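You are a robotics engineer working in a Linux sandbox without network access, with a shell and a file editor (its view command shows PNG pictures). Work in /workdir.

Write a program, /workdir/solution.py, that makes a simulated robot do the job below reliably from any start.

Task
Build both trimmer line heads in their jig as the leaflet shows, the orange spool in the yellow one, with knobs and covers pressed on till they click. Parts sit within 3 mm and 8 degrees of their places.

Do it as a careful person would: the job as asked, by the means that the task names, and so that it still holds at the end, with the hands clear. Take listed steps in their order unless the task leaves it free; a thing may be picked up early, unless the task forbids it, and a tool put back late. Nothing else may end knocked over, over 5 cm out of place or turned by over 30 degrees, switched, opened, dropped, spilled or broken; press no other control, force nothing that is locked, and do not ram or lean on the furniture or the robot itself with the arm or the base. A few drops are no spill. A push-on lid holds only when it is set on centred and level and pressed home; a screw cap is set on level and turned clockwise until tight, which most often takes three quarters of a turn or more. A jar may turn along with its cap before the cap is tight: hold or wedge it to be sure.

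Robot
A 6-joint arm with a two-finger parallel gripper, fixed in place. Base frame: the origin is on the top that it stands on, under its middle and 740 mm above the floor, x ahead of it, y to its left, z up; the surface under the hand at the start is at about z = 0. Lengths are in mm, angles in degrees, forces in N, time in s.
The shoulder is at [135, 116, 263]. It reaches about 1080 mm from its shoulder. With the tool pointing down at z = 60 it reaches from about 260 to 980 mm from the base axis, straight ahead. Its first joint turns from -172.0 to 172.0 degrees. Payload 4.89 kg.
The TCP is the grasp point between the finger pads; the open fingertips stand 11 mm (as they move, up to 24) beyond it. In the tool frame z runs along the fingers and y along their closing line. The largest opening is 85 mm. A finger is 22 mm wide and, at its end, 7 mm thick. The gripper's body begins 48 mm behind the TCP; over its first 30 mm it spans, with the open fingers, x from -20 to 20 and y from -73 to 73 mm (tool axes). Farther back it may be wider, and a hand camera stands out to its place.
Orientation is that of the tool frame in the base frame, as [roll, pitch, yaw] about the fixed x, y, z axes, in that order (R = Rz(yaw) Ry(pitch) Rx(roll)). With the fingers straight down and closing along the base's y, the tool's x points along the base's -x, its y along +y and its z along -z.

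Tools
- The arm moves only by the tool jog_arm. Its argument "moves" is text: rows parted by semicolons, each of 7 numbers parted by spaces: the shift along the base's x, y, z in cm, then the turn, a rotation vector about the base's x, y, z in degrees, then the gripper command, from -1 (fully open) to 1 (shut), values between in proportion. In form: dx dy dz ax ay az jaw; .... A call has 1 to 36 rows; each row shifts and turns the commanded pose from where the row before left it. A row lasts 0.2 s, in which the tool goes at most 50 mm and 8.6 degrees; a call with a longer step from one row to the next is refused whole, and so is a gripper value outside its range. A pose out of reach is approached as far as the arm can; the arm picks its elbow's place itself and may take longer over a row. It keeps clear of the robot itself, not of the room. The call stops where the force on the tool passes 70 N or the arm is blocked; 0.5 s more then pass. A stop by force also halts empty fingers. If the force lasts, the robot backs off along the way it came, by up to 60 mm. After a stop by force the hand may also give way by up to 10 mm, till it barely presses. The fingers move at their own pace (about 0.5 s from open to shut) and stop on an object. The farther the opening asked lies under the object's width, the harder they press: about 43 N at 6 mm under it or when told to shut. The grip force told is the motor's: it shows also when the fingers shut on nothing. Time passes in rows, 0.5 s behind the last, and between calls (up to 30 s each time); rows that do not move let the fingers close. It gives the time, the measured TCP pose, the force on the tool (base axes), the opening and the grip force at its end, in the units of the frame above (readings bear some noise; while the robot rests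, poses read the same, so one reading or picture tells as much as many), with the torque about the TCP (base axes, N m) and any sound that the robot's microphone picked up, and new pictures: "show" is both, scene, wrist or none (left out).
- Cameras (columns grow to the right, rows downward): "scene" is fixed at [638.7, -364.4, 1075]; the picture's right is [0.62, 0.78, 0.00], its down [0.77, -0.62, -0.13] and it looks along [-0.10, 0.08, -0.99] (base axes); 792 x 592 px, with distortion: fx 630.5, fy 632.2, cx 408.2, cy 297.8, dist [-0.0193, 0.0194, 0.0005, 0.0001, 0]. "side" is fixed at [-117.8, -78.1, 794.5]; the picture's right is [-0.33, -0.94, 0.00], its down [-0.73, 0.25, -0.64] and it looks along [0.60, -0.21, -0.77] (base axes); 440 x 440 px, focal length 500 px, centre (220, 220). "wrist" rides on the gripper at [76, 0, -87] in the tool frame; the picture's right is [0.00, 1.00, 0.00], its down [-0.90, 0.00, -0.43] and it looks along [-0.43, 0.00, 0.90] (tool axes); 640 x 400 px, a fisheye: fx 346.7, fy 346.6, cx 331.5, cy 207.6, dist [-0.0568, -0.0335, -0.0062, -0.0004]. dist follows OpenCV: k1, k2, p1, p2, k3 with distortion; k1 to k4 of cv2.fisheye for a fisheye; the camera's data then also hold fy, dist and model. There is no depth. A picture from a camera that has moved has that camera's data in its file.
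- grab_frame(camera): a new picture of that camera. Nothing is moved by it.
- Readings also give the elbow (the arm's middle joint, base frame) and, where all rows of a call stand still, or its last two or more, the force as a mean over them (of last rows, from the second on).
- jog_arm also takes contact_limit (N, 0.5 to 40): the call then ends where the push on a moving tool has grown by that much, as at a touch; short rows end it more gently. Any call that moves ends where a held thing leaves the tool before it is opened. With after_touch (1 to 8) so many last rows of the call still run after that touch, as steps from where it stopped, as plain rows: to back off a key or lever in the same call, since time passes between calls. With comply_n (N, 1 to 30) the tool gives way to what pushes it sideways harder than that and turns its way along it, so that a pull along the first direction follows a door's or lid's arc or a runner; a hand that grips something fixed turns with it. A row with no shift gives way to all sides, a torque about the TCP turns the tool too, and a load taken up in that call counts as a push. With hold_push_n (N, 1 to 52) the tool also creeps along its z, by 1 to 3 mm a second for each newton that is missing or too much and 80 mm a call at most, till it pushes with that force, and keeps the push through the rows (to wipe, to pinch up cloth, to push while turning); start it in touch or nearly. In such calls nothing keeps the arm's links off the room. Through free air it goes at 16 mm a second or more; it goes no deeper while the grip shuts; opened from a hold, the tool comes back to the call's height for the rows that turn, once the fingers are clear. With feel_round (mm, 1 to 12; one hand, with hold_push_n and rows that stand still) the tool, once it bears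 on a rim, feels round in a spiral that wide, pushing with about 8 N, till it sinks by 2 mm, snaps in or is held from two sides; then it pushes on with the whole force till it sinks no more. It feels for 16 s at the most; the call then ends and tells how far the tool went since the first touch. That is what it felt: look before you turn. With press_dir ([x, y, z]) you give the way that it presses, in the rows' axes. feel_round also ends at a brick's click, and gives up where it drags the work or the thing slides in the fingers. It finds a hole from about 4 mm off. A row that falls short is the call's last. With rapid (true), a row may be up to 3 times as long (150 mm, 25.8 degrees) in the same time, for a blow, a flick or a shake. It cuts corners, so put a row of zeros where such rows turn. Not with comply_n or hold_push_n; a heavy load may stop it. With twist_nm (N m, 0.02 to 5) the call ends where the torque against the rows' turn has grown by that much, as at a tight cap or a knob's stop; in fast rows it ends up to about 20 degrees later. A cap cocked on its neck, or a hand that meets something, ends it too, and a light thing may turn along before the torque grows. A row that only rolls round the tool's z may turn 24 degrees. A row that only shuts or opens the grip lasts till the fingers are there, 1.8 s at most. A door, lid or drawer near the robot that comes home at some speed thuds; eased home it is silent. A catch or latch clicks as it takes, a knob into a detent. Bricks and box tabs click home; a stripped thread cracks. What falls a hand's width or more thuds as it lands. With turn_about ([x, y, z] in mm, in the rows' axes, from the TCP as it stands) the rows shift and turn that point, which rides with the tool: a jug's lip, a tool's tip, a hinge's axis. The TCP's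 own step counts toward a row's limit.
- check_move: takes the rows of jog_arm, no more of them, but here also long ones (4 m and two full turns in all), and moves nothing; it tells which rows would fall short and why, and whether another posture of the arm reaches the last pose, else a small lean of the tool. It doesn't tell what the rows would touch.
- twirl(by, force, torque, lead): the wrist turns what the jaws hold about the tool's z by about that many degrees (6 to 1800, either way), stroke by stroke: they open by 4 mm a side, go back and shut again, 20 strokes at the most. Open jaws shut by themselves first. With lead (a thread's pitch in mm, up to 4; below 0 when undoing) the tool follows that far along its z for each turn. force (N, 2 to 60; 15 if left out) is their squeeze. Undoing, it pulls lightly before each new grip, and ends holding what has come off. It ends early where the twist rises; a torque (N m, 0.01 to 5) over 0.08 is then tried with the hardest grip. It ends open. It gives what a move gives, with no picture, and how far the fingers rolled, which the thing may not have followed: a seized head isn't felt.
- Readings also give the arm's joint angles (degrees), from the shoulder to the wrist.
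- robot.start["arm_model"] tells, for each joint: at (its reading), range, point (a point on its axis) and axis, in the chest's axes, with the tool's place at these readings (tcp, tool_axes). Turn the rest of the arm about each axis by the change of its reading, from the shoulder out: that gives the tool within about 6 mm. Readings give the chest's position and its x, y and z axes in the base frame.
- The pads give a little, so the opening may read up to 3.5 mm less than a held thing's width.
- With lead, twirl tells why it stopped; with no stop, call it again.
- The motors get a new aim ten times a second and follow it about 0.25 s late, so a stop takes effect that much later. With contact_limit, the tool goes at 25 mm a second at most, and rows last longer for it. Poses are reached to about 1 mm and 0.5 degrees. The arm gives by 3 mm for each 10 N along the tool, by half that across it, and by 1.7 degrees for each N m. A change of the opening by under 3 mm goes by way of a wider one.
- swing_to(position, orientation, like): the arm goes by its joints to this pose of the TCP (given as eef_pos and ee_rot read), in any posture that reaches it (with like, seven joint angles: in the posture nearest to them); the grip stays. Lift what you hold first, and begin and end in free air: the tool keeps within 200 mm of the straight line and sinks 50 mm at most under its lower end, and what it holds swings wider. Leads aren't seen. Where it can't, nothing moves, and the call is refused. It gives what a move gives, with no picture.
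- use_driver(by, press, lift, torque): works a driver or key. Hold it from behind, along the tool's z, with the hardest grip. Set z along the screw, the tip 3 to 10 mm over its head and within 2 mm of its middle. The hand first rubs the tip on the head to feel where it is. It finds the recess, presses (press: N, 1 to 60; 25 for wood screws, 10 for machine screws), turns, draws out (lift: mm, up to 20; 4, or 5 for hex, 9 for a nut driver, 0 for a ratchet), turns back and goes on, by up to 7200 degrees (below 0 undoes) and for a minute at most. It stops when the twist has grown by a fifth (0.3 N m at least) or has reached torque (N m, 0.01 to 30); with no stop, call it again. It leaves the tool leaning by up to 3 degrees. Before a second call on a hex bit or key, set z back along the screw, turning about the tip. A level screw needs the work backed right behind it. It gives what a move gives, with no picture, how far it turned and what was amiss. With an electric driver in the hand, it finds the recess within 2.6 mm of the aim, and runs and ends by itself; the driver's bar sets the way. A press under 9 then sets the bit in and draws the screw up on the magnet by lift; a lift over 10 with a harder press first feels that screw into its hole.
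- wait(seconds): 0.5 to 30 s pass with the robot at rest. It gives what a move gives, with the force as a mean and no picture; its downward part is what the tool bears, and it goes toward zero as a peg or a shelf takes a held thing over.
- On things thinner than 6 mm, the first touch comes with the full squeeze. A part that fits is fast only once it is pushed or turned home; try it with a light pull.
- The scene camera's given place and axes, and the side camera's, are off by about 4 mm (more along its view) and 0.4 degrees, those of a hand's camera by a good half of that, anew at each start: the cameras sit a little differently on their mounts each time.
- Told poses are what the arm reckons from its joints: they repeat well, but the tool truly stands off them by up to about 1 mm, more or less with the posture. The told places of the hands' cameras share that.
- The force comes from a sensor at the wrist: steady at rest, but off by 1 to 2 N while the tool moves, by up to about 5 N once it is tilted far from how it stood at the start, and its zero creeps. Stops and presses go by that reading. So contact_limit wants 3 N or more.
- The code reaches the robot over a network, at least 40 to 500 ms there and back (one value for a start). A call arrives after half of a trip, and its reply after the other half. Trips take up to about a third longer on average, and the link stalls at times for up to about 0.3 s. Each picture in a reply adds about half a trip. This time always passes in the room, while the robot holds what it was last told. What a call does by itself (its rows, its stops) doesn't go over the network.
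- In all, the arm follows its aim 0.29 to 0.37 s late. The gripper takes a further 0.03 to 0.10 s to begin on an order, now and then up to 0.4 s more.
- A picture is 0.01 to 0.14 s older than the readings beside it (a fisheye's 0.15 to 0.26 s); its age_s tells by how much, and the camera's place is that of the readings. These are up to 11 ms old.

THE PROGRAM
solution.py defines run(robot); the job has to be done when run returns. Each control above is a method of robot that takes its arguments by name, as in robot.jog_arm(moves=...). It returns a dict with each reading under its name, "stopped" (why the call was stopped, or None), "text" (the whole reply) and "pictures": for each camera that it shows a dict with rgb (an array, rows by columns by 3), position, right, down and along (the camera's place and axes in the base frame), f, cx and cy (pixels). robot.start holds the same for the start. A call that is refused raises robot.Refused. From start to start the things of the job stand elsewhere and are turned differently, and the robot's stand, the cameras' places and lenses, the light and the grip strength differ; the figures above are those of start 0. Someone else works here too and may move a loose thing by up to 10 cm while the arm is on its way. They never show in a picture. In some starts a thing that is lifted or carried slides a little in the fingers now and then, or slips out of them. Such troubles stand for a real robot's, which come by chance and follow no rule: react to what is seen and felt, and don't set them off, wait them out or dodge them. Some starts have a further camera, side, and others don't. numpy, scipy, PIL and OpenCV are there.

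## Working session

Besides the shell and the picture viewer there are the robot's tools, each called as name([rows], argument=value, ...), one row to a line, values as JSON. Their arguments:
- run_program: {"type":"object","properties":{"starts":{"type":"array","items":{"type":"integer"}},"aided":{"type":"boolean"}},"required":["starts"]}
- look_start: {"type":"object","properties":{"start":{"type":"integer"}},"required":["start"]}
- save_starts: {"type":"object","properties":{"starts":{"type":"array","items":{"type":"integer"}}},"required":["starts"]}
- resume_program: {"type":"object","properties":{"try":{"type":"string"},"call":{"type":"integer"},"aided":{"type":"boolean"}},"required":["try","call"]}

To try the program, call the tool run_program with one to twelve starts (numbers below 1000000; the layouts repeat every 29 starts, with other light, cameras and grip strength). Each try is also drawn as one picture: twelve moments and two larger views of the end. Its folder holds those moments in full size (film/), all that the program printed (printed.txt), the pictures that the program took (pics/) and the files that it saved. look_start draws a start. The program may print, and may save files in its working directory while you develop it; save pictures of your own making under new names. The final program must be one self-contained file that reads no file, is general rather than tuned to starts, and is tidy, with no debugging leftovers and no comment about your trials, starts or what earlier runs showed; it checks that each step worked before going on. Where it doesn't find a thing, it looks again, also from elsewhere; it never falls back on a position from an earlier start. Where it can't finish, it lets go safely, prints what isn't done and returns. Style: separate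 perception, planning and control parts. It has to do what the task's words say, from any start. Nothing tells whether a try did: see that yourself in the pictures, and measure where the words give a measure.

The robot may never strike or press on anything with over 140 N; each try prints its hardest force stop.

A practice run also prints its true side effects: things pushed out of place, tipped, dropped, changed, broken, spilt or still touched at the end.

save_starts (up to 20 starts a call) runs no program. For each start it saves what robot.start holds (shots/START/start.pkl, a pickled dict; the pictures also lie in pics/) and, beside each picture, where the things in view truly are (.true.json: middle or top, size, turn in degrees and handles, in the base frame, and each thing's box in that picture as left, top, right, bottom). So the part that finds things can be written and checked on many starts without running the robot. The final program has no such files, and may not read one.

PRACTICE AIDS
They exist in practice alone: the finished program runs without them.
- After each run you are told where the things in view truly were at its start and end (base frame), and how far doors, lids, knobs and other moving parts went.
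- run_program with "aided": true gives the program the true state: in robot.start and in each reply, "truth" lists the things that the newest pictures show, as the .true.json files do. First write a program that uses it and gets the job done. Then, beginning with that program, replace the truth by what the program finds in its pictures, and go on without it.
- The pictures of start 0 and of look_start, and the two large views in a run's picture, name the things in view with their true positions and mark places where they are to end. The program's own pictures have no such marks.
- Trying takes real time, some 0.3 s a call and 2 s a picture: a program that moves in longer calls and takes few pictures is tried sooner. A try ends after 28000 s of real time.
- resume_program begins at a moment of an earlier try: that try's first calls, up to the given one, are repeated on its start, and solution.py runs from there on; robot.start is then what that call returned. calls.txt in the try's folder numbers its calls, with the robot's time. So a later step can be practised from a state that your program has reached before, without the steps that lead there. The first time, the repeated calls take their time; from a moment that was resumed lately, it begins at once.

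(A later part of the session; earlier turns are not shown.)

```bash
cd /workdir; cat src/00_head.py src/35_scout.py src/40_job.py
```

```text
"""Builds two trimmer line heads in their jig, in the order of the leaflet.

The file has five parts: geometry, perception (pictures to poses), planning (poses to
clear grasps and paths), control (paths to robot calls) and the job itself.
Lengths are in mm, angles in degrees, forces in N; a pose is a 4 x 4 matrix.
"""
import contextlib
import copy
import functools
import heapq
import itertools
import re
from dataclasses import dataclass, field

import cv2
import numpy as np
from scipy.spatial.transform import Rotation


class Trouble(Exception):
    """A try did not work out; the text tells what was seen or felt."""


class Impasse(Exception):
    """The job cannot go on."""


# ======================================================================================
# Geometry
# ======================================================================================

UP = np.array([0.0, 0.0, 1.0])


def pose(xyz=(0, 0, 0), turn=(0, 0, 0)):
    """The pose with that origin and that rotation vector."""
    result = np.eye(4)
    result[:3, :3] = Rotation.from_rotvec(np.asarray(turn, float), degrees=True).as_matrix()
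    result[:3, 3] = xyz
    return result


def upright(x, y, z=0.0, yaw=0.0):
    return pose((x, y, z), (0, 0, yaw))


def inverse(frame):
    result = np.eye(4)
    result[:3, :3] = frame[:3, :3].T
    result[:3, 3] = -frame[:3, 3] @ frame[:3, :3]
    return result


def apply(frame, points):
    return np.asarray(points, float) @ frame[:3, :3].T + frame[:3, 3]


def shifted(frame, by):
    result = frame.copy()
    result[:3, 3] += by
    return result


def turn_between(first, second):
    """The rotation vector, in base axes, that turns the first pose into the second."""
    return Rotation.from_matrix(second[:3, :3] @ first[:3, :3].T).as_rotvec(degrees=True)


def yaw_of(frame):
    return np.degrees(np.arctan2(frame[1, 0], frame[0, 0]))


def tilt_of(frame):
    return np.degrees(np.arccos(np.clip(frame[2, 2], -1, 1)))


def wrap(angle, period=360.0):
    return (angle + period / 2) % period - period / 2


def heading(angle):
    return np.array([np.cos(np.radians(angle)), np.sin(np.radians(angle)), 0.0])


def length(vectors):
    return np.linalg.norm(vectors, axis=-1)


def unit(vectors):
    return vectors / (length(vectors)[..., None] + 1e-12)


def apart(first, second):
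    """The level distance between two poses."""
    return length(first[:2, 3] - second[:2, 3])


def hand_pose(xyz, yaw, lean=0.0):
    """The tool pointing down with its camera towards yaw; lean tips it about its closing line."""
    return pose(xyz, (0, 0, yaw)) @ pose(turn=(180, 0, 0)) @ pose(turn=(0, lean, 0))


def fingertip(opening):
    """How far the fingertips stand beyond the TCP: they swing forward as they close."""
    return np.sqrt(57.0 ** 2 - (opening / 2 - 5.5) ** 2) - 32.6


# ======================================================================================
# The job
# ======================================================================================

def lookalikes(kind):
    return [other for other in KINDS.values() if abs(other.radius - kind.radius) < 4]


class Scout:
    """Takes the hand camera about, and keeps track of where the parts are."""

    def __init__(self, arm):
        self.arm = arm
        self.room = self.find_furniture()
        views = self.get_bearings()
        self.search = Search(self.room)
        self.overlook = None        # a view of the jig as it was before the present step
        self.dropped = set()        # kinds of which a part may lie in any way
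        self.hunt = []              # the looks that are still to be taken for a part that got lost
        self.strays = []            # places where something unknown lies
        self.examined = []
        self.sides = itertools.count(90, 110)       # each second look at a part comes from another side
        for view in views:
            if view.tool[2, 3] > 100:
                self.take_stock(view)

    def look_from(self, tool, opening=FULL_OPENING):
        self.arm.go(self.room, tool, opening)
        return self.arm.look()

    def look_at(self, point, slant, near=None, opening=FULL_OPENING):
        return self.look_from(plan_view(self.room, point, self.arm.tool if near is None else near, opening, slant), opening)

    def look_at_jig(self):
        self.overlook = self.look_from(plan_overlook(self.room, self.arm.tool))

    def find_furniture(self):
        """Finds the jig and the leaflet, looking from other places if need be."""
        arm = self.arm
        views = [View(picture, arm.tool if name == "wrist" else None, arm.opening)
                 for name, picture in arm.reading["pictures"].items()]
        for bearing in (-35, 0, -70, 35, None):
            jig = find_jig(views[-3:])
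            leaflet = None if jig is None else find_leaflet(views, jig)
            if leaflet is not None:
                return Room(jig, leaflet)
            if bearing is not None:
                arm.rise(max(1.0, 420 - arm.tool[2, 3]))
                arm.travel(traverse(arm.tool, hand_pose(SHOULDER + 430 * heading(bearing) + 160 * UP, bearing + 180), 1))
                views += [arm.look(), arm.overview()]
        raise Impasse("the jig and its leaflet were not found")

    def get_bearings(self):
        """Measures the jig, the leaflet and the hand camera's mount from views all round the jig, and returns these."""
        arm, room = self.arm, self.room
        if room.clearance([arm.tool], arm.opening)[0] < ELBOW_ROOM:
            arm.travel(plan_escape(room, arm.tool, arm.opening))
        tools = [hand_pose(apply(room.jig, (0, 0, 170) - 30 * heading(yaw)), yaw_of(room.jig) + yaw) for yaw in range(0, 360, 45)]
        tools = np.array(tools)[room.clearance(tools, FULL_OPENING) > CLEARANCE]
        for tool in tools[np.argsort(travel_cost(arm.tool, tools))]:
            views = [self.look_from(tool)]
            jig = find_jig(views)
            if jig is not None:
                break
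        else:
            raise Impasse("the hand camera did not find the jig")
        room.jig = jig
        tools = sorted((tool for tool in calibration_poses(jig) if room.clearance([tool], FULL_OPENING)[0] > CLEARANCE), key=unwrapped_yaw)
        if unwrapped_yaw(arm.tool) > np.mean([unwrapped_yaw(tool) for tool in tools]):
            tools.reverse()
        views += [self.look_from(tool) for tool in tools]
        room.jig, arm.mount = calibrate(views, jig, arm.mount)
        room.leaflet = find_leaflet(views, room.jig, room.leaflet)
        note('jig', room.jig[:3, 3], yaw_of(room.jig), 'mount', arm.mount[:3, 3], 'leaflet', (inverse(room.jig) @ room.leaflet)[:3, 3], yaw_of(room.leaflet))  #dev
        _pickle.dump((room.jig, room.leaflet, arm.mount), open('room.pkl', 'wb'))  #dev
        return views

    # ---- Parts that stand on the table

    def take_stock(self, view, wanted=None):
        """Lists the standing parts that the view shows: the wanted sort, and any whose place was not seen better before."""
        room = self.room
        for part in find_parts(view, room.jig, room.leaflet, view.eye, 1.2 * view.eye[2]):
            is_news = all(part.grain < 1.2 * old.grain if old.sort == part.sort else part.score > old.score or part.sort == wanted
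                          for old in self.rivals(part))
            if is_news and part.kind not in self.dropped:
                self.enter(part)
        self.search.note(view)

    def rivals(self, part):
        return [old for old in self.room.loose if length((old.middle - part.middle)[:2]) < 0.8 * max(old.radius, part.radius) + 4]

    def enter(self, part):
        """Lists a loose part in the stead of those that were seen at its place."""
        rivals = self.rivals(part)
        part.setbacks = max([0] + [old.setbacks for old in rivals])
        self.room.loose = [old for old in self.room.loose if old not in rivals] + [part]
        note('  stock', part, part.middle, part.astray, part.score, part.grain, truth_near(self.arm, part.pose))  #dev

    def forget(self, part, view):
        """The part is not where it was thought to be."""
        self.room.loose.remove(part)
        self.search.suspect(part.middle)
        self.examined.clear()
        self.take_stock(view)

    def confirm(self, part, grasp):
        """Looks at a standing part from above, or aslant if it glares. Returns the part as seen, and the view."""
        for slant in (0.0, 0.42):
            side = heading(yaw_of(grasp.tool) + next(self.sides)) if slant else UP
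            view = self.look_at(part.pose[:3, 3], slant * side, grasp.tool, grasp.opening)
            found = identify(view, lookalikes(part.kind), part.middle, 12)
            note('above', found, found and (found.pose[:3, 3], yaw_of(found.pose), found.score), truth_near(self.arm, part.pose))  #dev
            if found and found.sort == part.sort:
                self.take_stock(view)
                self.enter(found)
                return found, view
            if table_test(view)(part.pose[None, :3, 3], part.kind.radius)[0]:
                break
        self.forget(part, view)
        raise Trouble(f"the {part} is not where it was seen")

    # ---- Parts that are unknown or lost

    def miss(self, kind, *places):
        """A part of this kind has fallen or toppled near these places."""
        self.dropped.update(lookalikes(kind))
        for place in places:
            self.search.suspect(place)
        self.hunt, self.strays, self.examined = ["jig"] + 8 * ["table"], [], []

    def note_strays(self, view, kind, before=None):
        """Lists the unknown things in view that have about the size of this kind."""
        room = self.room
        strays = find_strays(view, room.jig, room.leaflet, room.loose + room.placed * (before is None), before)
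        for place, radius in sorted(strays, key=lambda stray: abs(stray[1] - kind.radius - 6)):
            on_jig = (abs(apply(inverse(room.jig), place)[:2]) < PLATE_HALF + 15).all()
            place = place + (view.eye - place) * (kind.height / 2 + (12 + 0.25 * kind.radius if on_jig else 3)) / view.eye[2]
            known = any(length((part.middle - place)[:2]) < 0.6 * part.radius for part in room.loose)
            tired = sum(length(old - place) < 15 for old in self.examined) > 1
            note('  stray', place, radius, known, tired)  #dev
            if 0.4 * kind.radius < radius < 1.6 * kind.radius + 12 and room.fixed_distance(place) > 0 and not known and not tired:
                self.strays.append(place)

    def examine(self, place, kind, colour):
        """Looks at a place from three sides, and lists what is there: the wanted part, or any that stands."""
        yaw = yaw_of(self.arm.tool)
        views = [self.look_at(place, 0.42 * heading(yaw + side)) for side in (90, 0, -90)]
        self.examined.append(place)
        blockers = self.room.solids(place, loose=False)
        keep('examine', views, place, kind.name, self.room)  #dev
        lying = find_lying(views, kind, place, blockers, self.room.solids(place))
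        standing = [identify(view, KINDS.values(), view.eye + (spot - view.eye) * (view.eye[2] - 12) / (view.eye - spot)[2], 14)
                    for spot in ([place, lying.middle] if lying else [place]) for view in views]
        standing = max(filter(None, standing), key=lambda part: merit(views, part, blockers), default=None)
        note('standing', standing, standing and merit(views, standing, blockers) / kind.radius)  #dev
        if standing and lying and merit(views, lying, blockers) > merit(views, standing, blockers):
            if standing.kind is not kind or lying.tilt > 5 or abs(lying.middle[2] - standing.middle[2]) > 3:
                standing = None
        if lying:
            lying.colour = colour
        part = standing or lying
        note('FOUND', part, part and (part.astray, part.middle.round(1), round(part.tilt)), truth_near(self.arm, pose(place), 30))  #dev
        if part:
            self.enter(part)
            if part.sort == (kind, colour):
                self.hunt, self.strays = [], []

    def locate(self, kind, colour, goal):
        """A loose part of that kind and colour; the jig and the table are searched until one is known."""
        room = self.room
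        for _ in range(45):
            parts = [part for part in room.loose if part.sort == (kind, colour) and part.setbacks < 4]
            if parts and not self.hunt:
                return min(parts, key=lambda part: apart(part.pose, goal) - 600 * part.score + 500 * part.setbacks - 2000 * part.astray)
            if self.strays:
                self.examine(self.strays.pop(0), kind, colour)
            elif self.hunt and self.hunt.pop(0) == "jig":
                self.note_strays(self.look_from(self.overlook.tool), kind, self.overlook)
            else:
                view = self.look_from(self.search.next_viewpoint(self.arm.tool))
                self.take_stock(view, wanted=(kind, colour))
                self.note_strays(view, kind)
        raise Impasse(f"no {kind.name} was found that the hand can take")


@dataclass(eq=False)
class Step:
    """One part of the leaflet's sequence, and where it goes in its housing's frame."""
    kind: Kind
    colour: str
    head: str           # the colour of the head that it belongs to
    x: float
    seat: float         # height of its foot when home
    mouth: float        # height at which its foot first can meet something
    play: float         # how closely it has to be centred
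    clicks: bool = False

    def __str__(self):
        return f"{self.colour} {self.kind.name}".strip() + f" of the {self.head} head"


def leaflet_steps():
    heads, spools = ("yellow", "red"), ("orange", "green")
    return ([Step(KINDS["housing"], head, head, 0, 0.0, RING_TOP - PLATE_TOP, 0.25) for head in heads]
            + [Step(KINDS["eyelet"], "", head, x, SILL, RIM, 0.3) for head in heads for x in (SLOT_X, -SLOT_X)]
            + [Step(KINDS["spring"], "", head, 0, CUP_FLOOR, POST, 0.45) for head in heads]
            + [Step(KINDS["spool"], colour, head, 0, 7.7, POST, 0.4) for head, colour in zip(heads, spools)]
            + [Step(KINDS["knob"], "", head, 0, 33.4, 47.7, 0.35, clicks=True) for head in heads]
            + [Step(KINDS["cover"], head, head, 0, 29.5, 57.7, 0.4, clicks=True) for head in heads])


class Builder:
    """Carries out the steps, checking each by sight and touch."""

    def __init__(self, arm):
        self.arm = arm
        self.scout = Scout(arm)
        self.room = self.scout.room
        self.heads = {colour: self.room.jig @ upright(x, 0, PLATE_TOP) for colour, x in (("yellow", RING_X), ("red", -RING_X))}
        self.grasp = None           # how the held part was taken
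        self.first_sight = None     # its pose in the hand, as the camera saw it then
        self.failed = []            # the tool poses of grasps that did not work

    # ---- Taking a part

    def choose_grasp(self, part):
        arm = self.arm
        fresh = (grasp for grasp in plan_grasps(self.room, part, arm.tool) if not any(grasp.is_like(tool) for tool in self.failed))
        unreachable = []
        for grasp in fresh:
            if not any(grasp.is_like(tool) for tool in unreachable):
                if arm.can_go(self.room, grasp.hover(part), grasp.opening, grasp.tool):
                    note('grasp', part, 'direct' if grasp.direct else (grasp.tool[:3, 3], round(yaw_of(grasp.tool)), round(np.degrees(np.arcsin(grasp.tool[2, 0]))), grasp.release_lean, grasp.rights_it, round(grasp.opening, 1), round(grasp.most - 3, 1)))  #dev
                    return grasp
                note('   unreachable', grasp.direct, grasp.tool[:3, 3], round(yaw_of(grasp.tool)))  #dev
                unreachable.append(grasp.tool)
        part.setbacks += 1
        self.failed.clear()
        if part.astray:
            self.room.loose.remove(part)
            self.scout.miss(part.kind, part.middle)
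        raise Trouble(f"the {part} is out of the hand's reach")

    def approach(self, part):
        """Brings the fingers over the part; one that stands is measured on the way. Returns it and its grasp."""
        grasp = self.choose_grasp(part)
        if part.astray:
            self.arm.go(self.room, grasp.hover(part), grasp.opening)
            return part, grasp
        part, above = self.scout.confirm(part, grasp)
        grasp = self.choose_grasp(part)
        near = self.scout.look_from(grasp.hover(part), grasp.opening)
        note('near', scan(near, part.kind.shape, [part.pose], 2.0)[1], truth_near(self.arm, part.pose))  #dev
        if near.shows(part.hull).mean() > 0.45 and scan(near, part.kind.shape, [part.pose], 2.0)[1] < 0.4:
            self.failed.append(grasp.tool)
            self.scout.forget(part, near)
            raise Trouble(f"the {part} has moved")
        measured = fit([above, near], part.kind.shape, part.pose, ON_TABLE_TWO_VIEWS, widths=(4, 3, 2, 1.5, 1.5))
        grasp.tool, part.pose = measured @ inverse(part.pose) @ grasp.tool, measured
        note('two', part.pose[:3, 3], yaw_of(part.pose))  #dev
        return part, grasp

    def take(self, part):
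        """Grips the part and lifts it."""
        arm = self.arm
        part, grasp = self.approach(part)
        arm.settle(grasp.hover(part), 0.6)
        blocked = arm.sink(arm.tool[2, 3] - grasp.tool[2, 3], 5)
        if not blocked:
            arm.set_opening(0)
        self.room.loose.remove(part)
        if blocked or not grasp.least < arm.opening < grasp.most:
            arm.set_opening(grasp.opening)
            arm.rise(40)
            self.failed.append(grasp.tool)
            self.scout.miss(part.kind, part.middle)
            raise Trouble(f"the fingers did not get hold of the {part}")
        self.grasp, arm.load_width = grasp, arm.opening
        arm.load = Part(part.kind, part.colour, inverse(arm.tool) @ part.pose)
        if grasp.direct:
            self.measure_load()
        arm.rise(12)

    def measure_load(self):
        """Finds how a part that was taken from straight above sits between the fingers."""
        load = self.arm.load
        load.pose[1, 3] = 0.0
        view = self.arm.look()
        self.first_sight, _ = held_pose(view, load)
        note('held', load.pose[:3, 3], '->', self.first_sight[:3, 3], yaw_of(self.first_sight))  #dev
        if load.kind.name in ("eyelet", "spring"):      # little of them shows between the fingers
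            load.pose[0, 3] += np.clip(self.first_sight[0, 3] - load.pose[0, 3], -0.6, 0.6) / 2
        else:
            load.pose = self.first_sight
        if load.kind.name == "eyelet":                  # the pads square it up
            load.pose = load.pose @ pose(turn=(0, 0, wrap(yaw_of(load.pose), 90)))
        self.report_load(view)  #dev

    def report_load(self, view):  #dev
        load = self.arm.load; frame = view.tool @ load.pose  #dev
        note('load', load, yaw_of(load.pose), 'expected at', apply(frame, (0, 0, load.kind.height / 2)), truth_near(self.arm, frame, 8, load.kind.name))  #dev
  #dev
    def has_slid(self, view):
        """Whether the held part no longer sits in the hand as it did when it was gripped."""
        self.report_load(view)  #dev
        found, score = held_pose(view, self.arm.load)
        slide, turn = length(found[:3, 3] - self.first_sight[:3, 3]), length(turn_between(self.first_sight, found))
        note('flat', found[:3, 3] - self.first_sight[:3, 3], turn, score)  #dev
        return slide > 1.0 or turn > 1.0 or score < 0.3

    def set_down(self):
        """Puts the held part on a free place of the table, upright if the grasp allows it."""
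        arm, room, load = self.arm, self.room, self.arm.load
        tools = plan_set_down(room, load, self.grasp.release_lean, arm.tool, arm.opening, table_test(arm.overview()))
        tool = next((tool for tool in tools if arm.can_go(room, shifted(tool, 15 * UP), arm.opening, tool)), None)
        if tool is None:
            raise Trouble(f"there is no free place for the {load}")
        arm.go(room, shifted(tool, 15 * UP))
        arm.sink(min(27, lowest_point(arm.tool, arm.opening) - 1.2), 4)
        place, yaw = apply(arm.tool, load.middle), yaw_of(arm.tool @ load.pose)
        arm.let_go()
        arm.rise(load.kind.height)
        note('SETDOWN', place, truth_near(arm, pose(place), 40, load.kind.name))  #dev
        if self.grasp.rights_it:
            room.loose.append(Part(load.kind, load.colour, upright(*place[:2], yaw=yaw), 1.0, 0.5))
        else:
            self.scout.miss(load.kind, place)

    # ---- Putting a part in

    def seat_pose(self, step):
        return self.heads[step.head] @ upright(step.x, 0, step.seat)

    def tool_over(self, step, height, near):
        """The tool pose, turned about like near, that holds the part upright over its seat at that height."""
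        seat, load = shifted(self.seat_pose(step), (height - step.seat) * UP), self.arm.load
        turn = yaw_of(near @ load.pose) - yaw_of(seat)
        turn -= wrap(turn, 180) if step.kind.keyed else 0
        return seat @ pose(turn=(0, 0, turn)) @ inverse(load.pose)

    def check_seat(self, step, view):
        """Measures where the ring or the housing is that the held part goes into."""
        blockers = [(step.kind.shape, view.tool @ self.arm.load.pose)]
        blockers += [(part.kind.shape, part.pose) for part in self.room.placed if part.kind.name != "housing"]
        head = self.heads[step.head]
        shape, frame = (RING, shifted(head, -PLATE_TOP * UP)) if step.kind.name == "housing" else (HOUSING, head)
        found = fit([view], shape, frame, (0.4, 0.4, 0.01, 0.01, 0.01, 0.5), blockers=blockers)
        note('target', found[:3, 3] - frame[:3, 3], yaw_of(inverse(frame) @ found), likeness(view, shape, found, blockers=blockers, tinted=False)[0])  #dev
        if likeness(view, shape, found, blockers=blockers, tinted=False)[0] > 0.3:
            self.heads[step.head] = found @ inverse(frame) @ head

    def is_home(self, step, pushed):
        """Whether the held part has got home: by the click, by the depth, and by sight where that may deceive."""
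        arm, seat, shape = self.arm, self.seat_pose(step), step.kind.shape
        frame = arm.tool @ arm.load.pose
        note('INSERT', step, 'short', frame[2, 3] - seat[2, 3], 'off', frame[:2, 3] - seat[:2, 3], arm.sounds, truth_near(arm, seat, 8, step.kind.name))  #dev
        if step.clicks:
            return "snap" in arm.sounds
        if step.kind.name == "housing":             # it may wedge askew
            frame = fit([arm.look()], shape, frame, ANY_WAY, widths=(6, 4, 3, 2, 1.5, 1.5))
            note('   seen', frame[2, 3] - seat[2, 3], tilt_of(frame))  #dev
            return frame[2, 3] - seat[2, 3] < 0.6 and tilt_of(frame) < 1.0
        if pushed:                                  # it may have slid up in the fingers
            frame = fit([arm.look()], shape, frame, (0.03, 0.03, 4, 0.01, 0.01, 0.01), widths=(6, 4, 3, 2, 1.5))
            note('   seen', frame[2, 3] - seat[2, 3])  #dev
        return frame[2, 3] - seat[2, 3] < 1.2

    def lower(self, step, feel):
        """Lowers the held part into its seat, by feel if need be. Returns whether it got home."""
        def height():
            return (arm.tool @ arm.load.pose)[2, 3] - self.heads[step.head][2, 3]

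        arm = self.arm
        arm.sounds.clear()
        arm.sink(height() - step.seat + 2, 7)
        for pushes in range(3):
            if self.is_home(step, pushes > 0):
                return True
            if step.clicks and pushes != 1:
                arm.push(11)
            elif feel and pushes == 0 and height() > step.mouth - 2.5:
                arm.push(9, feel_round=2.5)
            else:
                arm.jiggle(7)
        return self.is_home(step, True)

    def put_in(self, step, wary):
        """Carries the held part to its seat, lets go of it there and returns its pose.

        If wary, a part that has slid in the fingers is not put in.
        """
        arm, room, kind = self.arm, self.room, step.kind
        seat = self.seat_pose(step)
        yaws = np.array([0, 180]) + (yaw_of(arm.tool) - yaw_of(arm.tool @ arm.load.pose)) * kind.keyed
        tools = np.array([self.tool_over(step, step.mouth + 10, hand_pose(seat[:3, 3], yaw_of(seat) + yaw)) for yaw in yaws])
        arm.go(room, tools[np.argmin(travel_cost(arm.tool, tools) + 100 * ~arm_posture(tools)[0])])
        for attempt in range(3):
            view = arm.look()
            if self.has_slid(view) and wary:
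                raise Trouble(f"the {arm.load} does not sit in the fingers as it did")
            self.check_seat(step, view)
            arm.settle(self.tool_over(step, step.mouth + 3, arm.tool), step.play, arm.load.pose[:3, 3])
            if self.lower(step, feel=attempt > 0):
                break
            arm.travel(straight(arm.tool, self.tool_over(step, step.mouth + 8, arm.tool), 8))
        else:
            self.scout.hunt = ["jig", "table"]
            raise Trouble("it does not go into its seat")
        seat = self.seat_pose(step)
        turn = wrap(yaw_of(arm.tool @ arm.load.pose) - yaw_of(seat), 180) * kind.keyed
        arm.let_go()
        arm.rise(kind.height - kind.grip_height + 6)
        view, blockers = arm.look(), [(other.kind.shape, other.pose) for other in room.placed]
        found = fit([view], kind.shape, seat @ pose(turn=(0, 0, turn)), blockers=blockers)
        note('PLACED', step, (inverse(seat) @ found)[:3, 3], yaw_of(inverse(seat) @ found), likeness(view, kind.shape, found, blockers=blockers, tinted=False), arm.sounds, truth_near(arm, seat, 8, kind.name))  #dev
        if not step.clicks and (apart(found, seat) > 2.5 or likeness(view, kind.shape, found, blockers=blockers, tinted=False)[0] < 0.33):
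            self.scout.miss(kind, seat[:3, 3])
            raise Trouble("it is not to be seen in its seat")
        return found

    def has_fallen_home(self, step, part):
        """Whether a part that was lost lies in its seat just as if it had been put there."""
        miss = part.middle - apply(self.seat_pose(step), step.kind.height / 2 * UP)
        height, tilt = (0.8, 1.2) if step.kind.name == "housing" else (2.0, 6.0)
        return not step.clicks and length(miss[:2]) < 2.0 and miss[2] < height and part.tilt < tilt

    # ---- A whole step

    def try_step(self, step, wary):
        """One try at getting a part into its seat. Returns its pose there, or None if it first has to be set down."""
        if self.arm.load:
            self.set_down()
        if self.scout.overlook is None:
            self.scout.look_at_jig()
            note('overlook', [round(likeness(self.scout.overlook, p.kind.shape, p.pose, blockers=[(o.kind.shape, o.pose) for o in self.room.placed if o is not p], tinted=False)[0].item(), 2) for p in self.room.placed])  #dev
        part = self.scout.locate(step.kind, step.colour, self.seat_pose(step))
        if self.has_fallen_home(step, part):
            note('HOME already')  #dev
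            self.room.loose.remove(part)
            return self.seat_pose(step)
        self.take(part)
        return self.put_in(step, wary) if self.grasp.direct else None

    def recover(self, step):
        """After a try that failed: takes the hand clear of anything that it has met or lost."""
        arm = self.arm
        lost = arm.has_lost_load
        if lost:
            self.scout.miss(step.kind, *np.linspace(self.grasp.tool[:3, 3], arm.tool[:3, 3], 4))
            arm.let_go()
        if lost or arm.reading["stopped"]:
            with contextlib.suppress(Trouble):
                arm.rise(40)

    def carry_out(self, step):
        self.failed.clear()
        for attempt in range(24):
            note('=====', step)  #dev
            try:
                frame = self.try_step(step, wary=attempt % 3 != 2)
            except Trouble as trouble:
                note('TROUBLE', trouble)  #dev
                print(f"Trying again with the {step}: {trouble}.")
                self.recover(step)
                continue
            if frame is not None:
                self.room.placed.append(Part(step.kind, step.colour, frame))
                self.heads[step.head] = frame if step.kind.name == "housing" else self.heads[step.head]
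                self.scout.overlook, self.scout.strays = None, []
                return
        raise Impasse(f"the {step} took too many tries")

    def withdraw(self):
        """Puts down what is still held, and takes the hand clear."""
        arm = self.arm
        with contextlib.suppress(Trouble):
            if arm.load:
                self.set_down()
        with contextlib.suppress(Trouble):
            if arm.load:                    # there was no free place, so it stays where it is
                arm.sink(lowest_point(arm.tool, arm.opening) - 1.2, 4)
                arm.let_go()
        with contextlib.suppress(Trouble):
            self.scout.look_at_jig()


def run(robot):
    steps, builder = leaflet_steps(), None
    try:
        builder = Builder(Arm(robot))
        while steps:
            builder.carry_out(steps[0])
            steps.pop(0)
    except (Trouble, Impasse) as trouble:
        print(f"Stopped: {trouble}.")
    if builder:
        builder.withdraw()
    print(f"Not done: {'; '.join(map(str, steps))}." if steps else "Both heads are built.")
```

save_starts(starts=[170])

```text
shots/170: start.pkl, pics/000_scene.true.json, pics/000_wrist.true.json, pics/000_side.true.json
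```

```bash
cd /workdir; cat src/05_parts.py
```

```text
# ---- The parts: each has its origin under the middle of its foot. ----------------------

def arc(radius, z, count, middle=0.0, half=180.0, x=0.0):
    """Points along a level arc, each with its tangent."""
    angles = np.radians(middle + half * ((np.arange(count) + 0.5) / count * 2 - 1))
    cos, sin, zero = np.cos(angles), np.sin(angles), np.zeros(count)
    return np.stack([x + radius * cos, radius * sin, z + zero, -sin, cos, zero], axis=1)


def segment(start, end, count):
    """Points along a straight edge, kept off its corners, each with its tangent."""
    start, end = np.array(start, float), np.array(end, float)
    along = ((np.arange(count) + 1.0) / (count + 1))[:, None]
    return np.hstack([start + along * (end - start), np.tile(unit(end - start), (count, 1))])


def circles(spacing, *rounds):
    """Points along level circles, each circle given as its radius and height."""
    return np.vstack([arc(radius, z, int(2 * np.pi * radius / spacing)) for radius, z in rounds])


def mirrored(edges):
    """The edges of one quadrant, mirrored into all four."""
    return np.vstack([np.vstack(edges) * [u, v, 1, u, v, 1] for u in (1, -1) for v in (1, -1)])


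def spots(*edges):
    return np.vstack(edges)[:, :3]


def in_tube(points, inner, outer, low, high, x=0.0):
    """Which points lie inside a tube; its skin is left out, so that it hides no edge of its own."""
    radius, z = np.hypot(points[..., 0] - x, points[..., 1]), points[..., 2]
    return (radius >= inner + (0.3 if inner else 0)) & (radius < outer - 0.3) & (z > low + 0.1) & (z < high - 0.3)


@dataclass(eq=False)
class Shape:
    """What a thing looks like: edges, outlines of upright cylinders, and tinted surface spots."""
    edges: np.ndarray
    solid: callable
    barrels: list = field(default_factory=list)     # radius, lower end, upper end
    tints: tuple = ("thing", "thing")
    inside: np.ndarray = None                       # spots that show the first tint
    outside: np.ndarray = None                      # spots that do not show the second

    def edges_from(self, eye):
        edges = [self.edges]
        for radius, low, high in self.barrels:
            swing = np.degrees(np.arccos(min(1.0, radius / (length(eye[:2]) + 1e-9))))
            for side in (swing, -swing):
                foot = radius * heading(np.degrees(np.arctan2(eye[1], eye[0])) + side)
                edges.append(segment(foot + low * UP, foot + high * UP, int((high - low) / 2.5)))
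        return np.vstack(edges)


RING_X = 67.9                       # the yellow ring's middle in the jig; the red one is opposite
PLATE_HALF, PLATE_TOP, RING_TOP = np.array([132.0, 71.0]), 10.3, 16.8
SLOT_X, SLOT_HALF, SILL, RIM, POST, CUP_FLOOR = 39.15, 6.9, 12.8, 34.0, 27.8, 4.1


def ring_solid(points):
    return in_tube(points, 42.4, 49.0, 0, RING_TOP) & (abs(points[..., 0]) > 6.9)


def jig_solid(points):
    plate = (abs(points[..., :2]) < PLATE_HALF).all(axis=-1) & (points[..., 2] < PLATE_TOP - 0.6)
    return plate | ring_solid(points - [RING_X, 0, 0]) | ring_solid(points + [RING_X, 0, 0])


def housing_solid(points):
    wall = in_tube(points, 38.2, 42.0, 0, RIM) & ((abs(points[..., 1]) > SLOT_HALF + 0.3) | (points[..., 2] < SILL - 0.3))
    return wall | in_tube(points, 0, 6.0, 0, POST) | in_tube(points, 0, 42.0, 0, CUP_FLOOR)


def eyelet_solid(points):
    x, y = abs(points[..., 0]), abs(points[..., 1])
    return (x < 5.2) & (abs(points[..., 2] - 8) < 7.5) & ((y < 6.0) | ((x > 3.3) & (y < 9.4)))


RING = Shape(
    edges=mirrored([arc(42.4, RING_TOP, 14, 39, 39), arc(49.0, RING_TOP, 14, 39, 39),
                    segment((6.65, 42.2, RING_TOP), (6.65, 48.3, RING_TOP), 4)]),
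    solid=ring_solid)
JIG = Shape(
    edges=np.vstack([RING.edges + [x, 0, 0, 0, 0, 0] for x in (RING_X, -RING_X)]),
    solid=jig_solid)
HOUSING = Shape(
    edges=np.vstack([arc(6.05, POST, 12), mirrored([
        arc(38.2, RIM, 14, 52, 38), arc(42.0, RIM, 14, 52, 38), arc(42.0, 0, 6, 38, 38),
        arc(38.2, SILL, 2, 4, 4), arc(42.0, SILL, 2, 4, 4),
        segment((37.6, SLOT_HALF, RIM), (41.4, SLOT_HALF, RIM), 3),
        segment((37.6, SLOT_HALF, SILL), (37.6, SLOT_HALF, RIM), 4),
        segment((41.4, SLOT_HALF, SILL), (41.4, SLOT_HALF, RIM), 4),
        segment((5.8, 42.5, 11.4), (5.8, 48.9, 11.4), 2), segment((0, 48.9, 11.4), (5.8, 48.9, 11.4), 2)])]),
    solid=housing_solid, tints=("plastic", "thing"),
    inside=spots(arc(40, RIM, 8, 90, 70), arc(40, RIM, 8, -90, 70), arc(22, CUP_FLOOR, 8), arc(3, POST, 8)),
    outside=spots(arc(55, 0, 24)))
EYELET = Shape(
    edges=mirrored([segment((5.45, -0.7, 15.8), (5.45, 9.7, 15.8), 6), segment((3.0, 6.3, 15.8), (3.0, 9.7, 15.8), 2),
                    segment((3.0, 9.7, 15.8), (5.45, 9.7, 15.8), 2), segment((-0.7, 6.3, 15.8), (3.0, 6.3, 15.8), 3)]),
    solid=eyelet_solid, tints=("metal", "metal"),
    inside=spots(mirrored([segment((4.2, -1, 15.8), (4.2, 10.5, 15.8), 5), segment((1, -1, 15.8), (1, 6.5, 15.8), 4)])),
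    outside=spots(mirrored([segment((7.3, -1, 15.8), (7.3, 11, 15.8), 5), segment((-1, 8.4, 15.8), (2, 8.4, 15.8), 3),
                            segment((0, 12, 15.8), (7, 12, 15.8), 2)])))
SPRING = Shape(
    edges=np.vstack([arc(9.2, 15.4, 36), arc(7.3, 15.4, 24), arc(9.2, 1.0, 16)]),
    solid=lambda points: in_tube(points, 7.3, 9.2, 0, 15.4),
    inside=spots(arc(8.2, 15.4, 24), arc(9.0, 7, 12)), outside=spots(arc(12.5, 15.4, 16), arc(12.5, 0, 16)))
SPOOL = Shape(
    edges=np.vstack([arc(29.5, 21.0, 56), arc(29.4, 0, 32), arc(10.0, 38.0, 24), arc(10.0, 21.0, 12)]),
    solid=lambda points: in_tube(points, 0, 29.5, 0, 21.0) | in_tube(points, 0, 10.0, 0, 38.0),
    barrels=[(10.0, 21.0, 38.0)], inside=spots(arc(21, 21, 14), arc(5, 39, 12)), outside=spots(arc(38, 0, 24)))
KNOB = Shape(
    edges=np.vstack([arc(16.4, 19.2, 40), arc(16.4, 0, 40)]),
    solid=lambda points: in_tube(points, 0, 16.4, 0, 19.2) | in_tube(points, 0, 13.5, 0, 24.0),
    barrels=[(16.4, 0, 19.2)], inside=spots(arc(5, 24, 6), arc(11, 24, 14)), outside=spots(arc(23, 0, 24)))
COVER = Shape(
    edges=np.vstack([arc(44.8, 6.3, 56), arc(44.8, 0, 32), arc(24.0, 17.7, 28), arc(18.3, 17.7, 28), arc(18.3, 5.4, 20)]),
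    solid=lambda points: in_tube(points, 18.3, 44.8, 4.9, 6.6) | in_tube(points, 18.3, 24.0, 5.4, 17.7)
    | in_tube(points, 42, 44.8, 0, 6.3), tints=("plastic", "thing"),
    inside=spots(arc(35, 6.3, 16), arc(21, 17.7, 8)), outside=spots(arc(53, 0, 24), arc(7, 0, 12)))


# The same parts with all their edges, for when they may lie in any way.
WHOLE_HOUSING = Shape(circles(3.0, (38.2, RIM), (42.0, RIM), (42.0, 0), (6.0, POST), (6.0, CUP_FLOOR), (38.2, CUP_FLOOR)),
                      HOUSING.solid, [(42.0, 0, RIM), (6.0, CUP_FLOOR, POST)])
WHOLE_EYELET = Shape(
    np.vstack([EYELET.edges, EYELET.edges - [0, 0, 15.1, 0, 0, 0],
               mirrored([segment((x, y, -1), (x, y, 17.5), 10) for x, y in ((5.45, 9.7), (3.0, 9.7), (3.0, 6.3))]),
               *(circles(1.5, (3.6, x), (1.9, x))[:, [2, 1, 0, 5, 4, 3]] + [0, 0, 8.25, 0, 0, 0] for x in (5.5, -5.5))]),
    EYELET.solid)
WHOLE_SPRING = Shape(circles(1.6, (7.3, 0.5), (7.3, 15.4), *((9.2, z) for z in np.linspace(0.5, 15.4, 6))),
                     SPRING.solid, [(9.2, 0, 16.0)])
WHOLE_SPOOL = Shape(circles(3.0, (29.5, 21.0), (29.5, 0), (10.0, 39.0), (10.0, 21.0), (10.0, 0)),
                    SPOOL.solid, [(10.0, 21.0, 39.0), (29.0, 0, 21.0)],
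                    tints=("paper", "paper"), inside=spots(arc(20, -0.2, 12), arc(5, 39, 6)), outside=spots(arc(22, 21, 12)))
WHOLE_KNOB = Shape(circles(2.0, (16.4, 19.2), (16.4, 0), (10.3, 0), (12.0, 24.0)), KNOB.solid, [(16.4, 0, 19.2)])
WHOLE_COVER = Shape(circles(3.0, (44.8, 6.3), (44.8, 0), (24.0, 17.7), (24.0, 6.6), (18.3, 17.7), (18.3, 5.4)),
                    COVER.solid, [(24.0, 6.6, 17.7)])


@dataclass(eq=False)
class Kind:
    """A kind of part: its looks, its size, and where it is gripped."""
    name: str
    shape: Shape
    whole: Shape
    radius: float
    height: float
    grip_width: float
    grip_height: float      # of the fingertips over its foot
    handles: list           # the stretches of it that can be pinched: radius, lower end, upper end
    least_score: float
    keyed: bool = False     # its turn about the upright matters
    reversible: bool = False    # it is the same upside down


KINDS = {kind.name: kind for kind in (
    Kind("housing", HOUSING, WHOLE_HOUSING, 49.0, 34.0, 12.0, 12.0, [(6.0, 13.0, POST)], 0.6, keyed=True),
    Kind("eyelet", EYELET, WHOLE_EYELET, 11.4, 16.5, 11.0, 4.0, [(11.4, 0.5, 16.0)], 0.55, keyed=True, reversible=True),
    Kind("spring", SPRING, WHOLE_SPRING, 9.5, 16.0, 18.4, 3.5, [(9.3, 0.0, 16.0)], 0.47, reversible=True),
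    Kind("spool", SPOOL, WHOLE_SPOOL, 29.5, 40.0, 20.0, 23.5, [(10.0, 24.0, 40.0), (29.5, 0.0, 21.0)], 0.48),
    Kind("knob", KNOB, WHOLE_KNOB, 17.5, 24.0, 33.0, 6.0, [(16.5, 0.0, 17.0)], 0.6),
    Kind("cover", COVER, WHOLE_COVER, 45.5, 19.0, 47.0, 8.5, [(23.7, 9.0, 17.7)], 0.57))}


@dataclass(eq=False)
class Part:
    kind: Kind
    colour: str             # empty for the kinds whose parts are all alike
    pose: np.ndarray
    score: float = 0.0      # how much it looked like its kind
    grain: float = 0.0      # the size of a pixel where it was seen
    setbacks: int = 0       # how often the hand failed to take it
    astray: bool = False    # it does not stand upright on the table

    def __str__(self):
        return f"{self.colour} {self.kind.name}".strip()

    @property
    def sort(self):
        return self.kind, self.colour

    @property
    def middle(self):
        return apply(self.pose, self.kind.height / 2 * UP)

    @property
    def hull(self):
        return apply(self.pose, self.kind.whole.edges[:, :3])

    @property
    def radius(self):
        return length((self.hull - self.middle)[:, :2]).max() if self.astray else self.kind.radius

    @property
    def tilt(self):
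        return abs(wrap(tilt_of(self.pose), 180)) if self.kind.reversible else tilt_of(self.pose)

    @property
    def top(self):
        return self.hull[:, 2].max() + 1.0


# The leaflet leans back from its lower edge, which is its frame's x axis; y points behind it.
LEAFLET_HALF, LEAFLET_DEPTH, LEAFLET_HEIGHT = 210.0, 190.0, 265.0
# The plate that the robot stands on, as its two corners, and the camera post on that plate.
PLINTH = np.array([[-117.0, -218.0, 68.0], [153.0, 125.0, 101.0]])
CAMERA_POST = np.array([-85.0, -170.0])
```

```bash
cd /workdir; head -300 src/10_perception.py
```

```text
# ======================================================================================
# Perception
# ======================================================================================

TABLE_COLOUR = np.array([112.0, 140.0, 104.0], np.float32)   # every picture is balanced to this


def ramp(values, low, high):
    return np.clip((values - low) / (high - low), 0, 1)


def ray_hits_box(origin, ends, low, high):
    """Which of the lines from the origin to the ends pass through the box."""
    along = ends - origin
    along = np.where(abs(along) < 1e-9, 1e-9, along)
    first, second = (np.asarray(low) - origin) / along, (np.asarray(high) - origin) / along
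    enter, leave = np.minimum(first, second).max(axis=-1), np.maximum(first, second).min(axis=-1)
    return (enter < leave) & (enter < 1) & (leave > 0)


def told_camera(picture):
    camera = pose(picture["position"])
    camera[:3, :3] = Rotation.from_matrix(np.stack([picture[axis] for axis in ("right", "down", "along")], axis=1)).as_matrix()
    return camera


class View:
    """One picture with its camera. The hand camera is placed by the tool pose and its mount on the tool."""

    def __init__(self, picture, tool=None, opening=0.0, mount=None):
        self.tool, self.opening = tool, opening
        self.camera = told_camera(picture) if mount is None else tool @ mount
        self.focal = np.array([picture["f"], picture.get("fy", picture["f"])])
        self.centre = np.array([picture["cx"], picture["cy"]])
        self.fisheye = picture.get("model") == "fisheye"
        self.dist = np.asarray(picture.get("dist", np.zeros(5)), float)
        self._read_colours(np.ascontiguousarray(picture["rgb"], np.uint8))

    def _read_colours(self, rgb):
        hsv = cv2.cvtColor(rgb, cv2.COLOR_RGB2HSV)
        green = cv2.inRange(hsv, (32, 25, 40), (85, 130, 255)) > 0
        table = np.median(rgb[green], axis=0) if green.sum() > 2000 else TABLE_COLOUR
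        smooth = cv2.GaussianBlur(rgb.astype(np.float32), (0, 0), 0.7)
        self.image = smooth * np.float32(TABLE_COLOUR / table)
        hue, saturation, value = cv2.split(cv2.cvtColor(self.image, cv2.COLOR_RGB2HSV))
        hue = wrap(hue - 100) + 100
        small = cv2.resize(np.uint8(np.clip(value, 0, 255)), None, fx=0.125, fy=0.125, interpolation=cv2.INTER_AREA)
        around = cv2.resize(cv2.medianBlur(small, 25), value.shape[::-1]).astype(np.float32)
        table = (ramp(hue, 80, 92) * ramp(hue, 150, 135) * ramp(saturation, 0.1, 0.17)
                 * ramp(saturation, 0.42, 0.34) * ramp(value / (around + 1), 0.3, 0.42))
        # Where the picture is burnt out, yellow plastic looks just like the table.
        glare = table * (smooth[..., 0] > max(222, 0.97 * np.percentile(smooth[..., 0], 99.7)))
        self.hue, self.saturation, self.value = np.where(glare > 0, np.float32(60), hue), saturation, value
        red, green, blue = cv2.split(self.image)
        self.tints = {
            "table": table, "thing": 1 - table, "plastic": 1 - table + glare,
            "metal": ramp((red + blue) / 2 - 0.77 * green, 5, 26) * ramp(saturation, 0.55, 0.4),
            "paper": (1 - table) * ramp(value, 90, 120) * ramp(saturation, 0.45, 0.3),
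            "yellow": ramp(hue, 25, 33) * ramp(hue, 90, 78) * ramp(saturation, 0.15, 0.4),
            "red": ramp(hue, -45, -30) * ramp(hue, 20, 10) * ramp(saturation, 0.1, 0.35)}
        scale = 1 / (8 * (self.image.mean(axis=2, keepdims=True) + 40))
        across, down = (cv2.Sobel(self.image, cv2.CV_32F, *way) * scale for way in ((1, 0), (0, 1)))
        self.structure = np.dstack([(a * b).sum(axis=2) for a, b in ((across, across), (across, down), (down, down))])

    def blurred(self, pixels):
        """The same view with wider edges, for coarse searches."""
        view = copy.copy(self)
        view.structure = cv2.GaussianBlur(self.structure, (0, 0), pixels)
        return view

    @property
    def eye(self):
        return self.camera[:3, 3]

    def project(self, points, camera=None):
        local = apply(inverse(self.camera if camera is None else camera), points)
        flat, k = local[..., :2], self.dist
        if self.fisheye:
            off_axis = length(flat) + 1e-9
            angle = np.minimum(np.arctan2(off_axis, local[..., 2]), 1.3)
            flat = flat * (angle * np.polyval([*k[3::-1], 1], angle ** 2) / off_axis)[..., None]
        else:
            flat = np.clip(flat / np.maximum(local[..., 2:], 1.0), -1.5, 1.5)
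            flat = flat * np.polyval([k[4], k[1], k[0], 1], (flat ** 2).sum(axis=-1, keepdims=True))
        return flat * self.focal + self.centre

    def pixel_size(self, point):
        return length(point - self.eye) / self.focal[0]

    def shows(self, points):
        """Which points lie in the picture, and behind neither the fingers nor the plinth."""
        pixels = self.project(points)
        shown = (pixels > 3).all(axis=-1) & (pixels < np.array(self.value.shape[::-1]) - 4).all(axis=-1)
        shown &= ~ray_hits_box(self.eye, points, *PLINTH)
        if self.tool is None:
            return shown
        shown &= length(pixels - self.centre) < 315
        to_tool = inverse(self.tool)
        eye, ends = apply(to_tool, self.eye), apply(to_tool, points)
        shown &= eye[0] - ends[..., 0] < 1.04 * (ends[..., 2] - eye[2])       # beyond lies the hand's body
        ends[..., 1] = abs(ends[..., 1])
        gap, tip = self.opening / 2 - 0.5, fingertip(self.opening)
        for low, high in (((-12, gap, tip - 38), (12, gap + 10, tip + 1.5)),
                          ((-10, gap, tip - 40), (10, gap + 19, tip - 5)),
                          ((-21, gap - 1, -80), (21, 76, tip - 34))):
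            shown &= ~ray_hits_box(eye, ends, low, high)
        return shown

    def sample(self, layer, pixels):
        """The layer's values at these pixels, of which there may be a list or a table."""
        pixels = np.asarray(pixels, np.float32)
        table = pixels if pixels.ndim == 3 else pixels[None]
        values = cv2.remap(layer, table, None, cv2.INTER_LINEAR, borderMode=cv2.BORDER_REPLICATE)
        return values if pixels.ndim == 3 else values[0]

    def edge_strength(self, pixels, normals):
        """From 0 to 1: how clearly an edge with that normal passes through each pixel."""
        uu, uv, vv = np.moveaxis(self.sample(self.structure, pixels), -1, 0)
        u, v = normals[..., 0], normals[..., 1]
        across = np.maximum(uu * u * u + 2 * uv * u * v + vv * v * v, 0)
        contrast = np.maximum(np.sqrt(across) - np.sqrt(np.maximum(uu + vv - across, 0)), 0)
        return contrast / (contrast + 0.06)


# ---- Fitting shapes to pictures --------------------------------------------------------

def in_sight(view, shape, frame, local_points, blockers=(), beyond=0.0):
    """Which points of a thing the view shows; blockers are shapes with poses that may hide them.

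    With beyond, the line of sight has to stay free that far behind the points.
    """
    points = apply(frame, local_points)
    shown = view.shows(points)
    rays = points[:, None] + unit(view.eye - points)[:, None] * np.arange(0.8 - beyond, 85, 1.0)[:, None]
    for other, where in [(shape, frame), *blockers]:
        shown &= ~other.solid(apply(inverse(where), rays)).any(axis=1)
    return shown


def visible_edges(view, shape, frame, blockers=()):
    """The edge points that the view shows: in the thing's frame, as pixels, and their normals."""
    edges = shape.edges_from(apply(inverse(frame), view.eye))
    edges = edges[in_sight(view, shape, frame, edges[:, :3], blockers)]
    pixels = view.project(apply(frame, edges[:, :3]))
    tangents = view.project(apply(frame, edges[:, :3] + edges[:, 3:] * 0.2)) - pixels
    clear = length(tangents) > 0.04 / view.pixel_size(frame[:3, 3])
    return edges[clear, :3], pixels[clear], unit(tangents[clear])[:, ::-1] * [1, -1]


def shifted_pixels(view, points, shifts):
    """For each small shift, the pixels of the points."""
    pixels = view.project(points)
    slopes = np.stack([view.project(points + axis) - pixels for axis in np.eye(3)])
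    return np.float32(pixels) + np.tensordot(np.float32(shifts), np.float32(slopes), 1)


def likeness(view, shape, frame, shifts=np.zeros((1, 3)), blockers=(), tinted=True):
    """From 0 to 1, for each shift of the pose: how much the picture looks like the shape there."""
    def mean_tint(tint, local_points, beyond=0.0):
        shown = apply(frame, local_points[in_sight(view, shape, frame, local_points, blockers, beyond)])
        return view.sample(view.tints[tint], shifted_pixels(view, shown, shifts)).mean(axis=1) if len(shown) > 2 else 0.5

    points, _, normals = visible_edges(view, shape, frame, blockers)
    if len(points) < 0.2 * len(shape.edges):
        return np.zeros(len(shifts))
    edges = view.edge_strength(shifted_pixels(view, apply(frame, points), shifts), normals).mean(axis=1)
    if not tinted or shape.inside is None:
        return edges
    return 0.65 * edges + 0.35 * (mean_tint(shape.tints[0], shape.inside) - mean_tint(shape.tints[1], shape.outside, 30))


def evidence(view, shape, frame, shifts=np.zeros((1, 3)), blockers=()):
    """For each shift of the pose: how much of the picture's edges the shape explains, less what it claims in vain."""
    points, pixels, normals = visible_edges(view, shape, frame, blockers)
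    if not len(points):
        return np.zeros(len(shifts))
    spacing = length(shape.edges[1, :3] - shape.edges[0, :3]) / view.pixel_size(frame[:3, 3])
    offsets = pixels[:, None] - pixels
    across = (offsets * normals).sum(axis=-1)
    overlap = np.exp(-(across / 1.8) ** 2 - ((offsets ** 2).sum(axis=-1) - across ** 2) / spacing ** 2) * (normals @ normals.T) ** 2
    strengths = view.edge_strength(shifted_pixels(view, apply(frame, points), shifts), np.float32(normals))
    return (strengths - 0.25) @ (spacing * view.pixel_size(frame[:3, 3]) / overlap.sum(axis=1))


def scan(view, shape, frames, reach, axes=np.eye(3)[:2], **options):
    """The best of the poses, each tried at shifts of up to reach along two axes, and its likeness."""
    count = int(np.ceil(reach / (1.1 * view.pixel_size(frames[0][:3, 3]))))
    steps = np.linspace(-reach, reach, 2 * min(count, 24) + 1)
    shifts = np.array(list(itertools.product(steps, steps))) @ axes
    best, best_score = frames[0], -1.0
    for frame in frames:
        scores = likeness(view, shape, frame, shifts, **options)
        if scores.max() > best_score:
            best, best_score = shifted(frame, shifts[scores.argmax()]), float(scores.max())
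    return best, best_score


def match_edges(view, shape, frame, width, blockers=()):
    """Pairs edge points of the shape with the picture's edges within width pixels of them."""
    points, pixels, normals = visible_edges(view, shape, frame, blockers)
    if not len(points):
        return points, pixels, normals, np.zeros(0)
    offsets = np.arange(-width - 1, width + 1.01, 0.25)
    profiles = view.sample(view.image, pixels[:, None] + normals[:, None] * offsets[:, None])
    slopes, offsets = length(profiles[:, 4:] - profiles[:, :-4]), offsets[3:-3]
    left, middle, right = slopes[:, :-2], slopes[:, 1:-1], slopes[:, 2:]
    peaks = np.where((middle >= left) & (middle >= right), middle, 0)
    chosen = np.arange(len(points)), (np.sqrt(peaks) * np.exp(-(offsets / width) ** 2)).argmax(axis=1)
    bend = np.minimum(left[chosen] - 2 * middle[chosen] + right[chosen], -1e-6)
    found = offsets[chosen[1]] + 0.25 * np.clip(0.5 * (left[chosen] - right[chosen]) / bend, -1, 1)
    contrast = peaks[chosen] / (profiles.mean(axis=(1, 2)) + 40)
    return points, pixels + normals * found[:, None], normals, ramp(contrast, 0.015, 0.12)


def solve(match, residuals, spreads, widths):
    """Robust Gauss-Newton steps, matching edges anew at each search width.

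    The unknowns start at zero, and are expected to lie within about their spreads of it.
    """
    spreads = np.asarray(spreads, float)
    unknowns = np.zeros(len(spreads))
    for width in widths:
        matches = match(unknowns, width)
        strength = np.concatenate([weights for *_, weights in matches])
        for _ in range(2):
            misses = residuals(unknowns, matches)
            slopes = np.stack([(residuals(unknowns + step, matches) - misses) * 100
                               for step in np.eye(len(spreads)) / 100], axis=1)
            weighted = slopes.T * strength / (1 + (misses / (0.2 * width + 0.1)) ** 2)
            unknowns -= np.linalg.solve(weighted @ slopes + np.diag(spreads ** -2),
                                        weighted @ misses + unknowns * spreads ** -2)
    return unknowns


def edge_misses(view, frame, matches, camera=None):
    points, pixels, normals, _ = matches
    return ((view.project(apply(frame, points), camera) - pixels) * normals).sum(axis=1)


ON_TABLE = (3, 3, 0.01, 0.01, 0.01, 8)      # spreads of a fit: along, then about, the thing's axes
ON_TABLE_TWO_VIEWS = (3, 3, 0.7, 0.01, 0.01, 8)
ANY_WAY = (2, 2, 2, 3, 3, 3)


def fit(views, shape, frame, spreads=ON_TABLE, widths=(3, 2, 1.5, 1.5), blockers=()):
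    """Refines a pose so that the shape's edges fall on those in the views."""
    def moved(unknowns):
        return frame @ pose(unknowns[:3], unknowns[3:])

    def match(unknowns, width):
        return [match_edges(view, shape, moved(unknowns), width, blockers) for view in views]

    def residuals(unknowns, matches):
        return np.concatenate([edge_misses(view, moved(unknowns), pairs) for view, pairs in zip(views, matches)])

    return moved(solve(match, residuals, spreads, widths))


def calibrate(views, jig, mount):
    """Refines the jig's pose and the hand camera's mount, from views all round the jig."""
    def as_seen(view):
        frame = jig
        for reach, depths in ((12, range(-15, 16, 3)), (3, range(-2, 3))):
            frame, _ = scan(view, JIG, [shifted(frame, depth * UP) for depth in depths], reach)
        return fit([view], JIG, frame, (3, 3, 3, 0.3, 0.3, 2))

    def placed(unknowns):
        return jig @ upright(*unknowns[6:8], yaw=unknowns[8]), mount @ pose(unknowns[:3], unknowns[3:6])

    def match(unknowns, width):
        if width > 3:
            return first_matches
        frame, camera = placed(unknowns)
        for view in views:
            view.camera = view.tool @ camera
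        return [match_edges(view, JIG, frame, width) for view in views]

    def residuals(unknowns, matches):
        frame, camera = placed(unknowns)
        return np.concatenate([edge_misses(view, frame, pairs, view.tool @ camera) for view, pairs in zip(views, matches)])

    first_matches = [match_edges(view, JIG, as_seen(view), 1.5) for view in views]
    return placed(solve(match, residuals, (2, 2, 3, 0.1, 0.1, 0.1, 10, 10, 3), (40, 15, 5, 3, 2, 1.5, 1.5)))


# ---- Finding things --------------------------------------------------------------------

class TopView:
    """A view redrawn from above, as if all that it shows lay at one height."""

    def __init__(self, view, middle, half, height, step=2.0):
        self.view, self.step = view, step
        steps = np.arange(-half, half + 0.1, step)
        x, y = np.meshgrid(middle[0] + steps, middle[1] + steps)
        self.points = np.dstack([x, y, np.full_like(x, height)])
        self.pixels = view.project(self.points)
        self.known = view.shows(self.points).astype(np.float32)

    def mean(self, tint, outer, inner=0.0, least_known=0.45):
        """The mean tint over a disc or ring round each place; NaN where too little of it is known."""
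```

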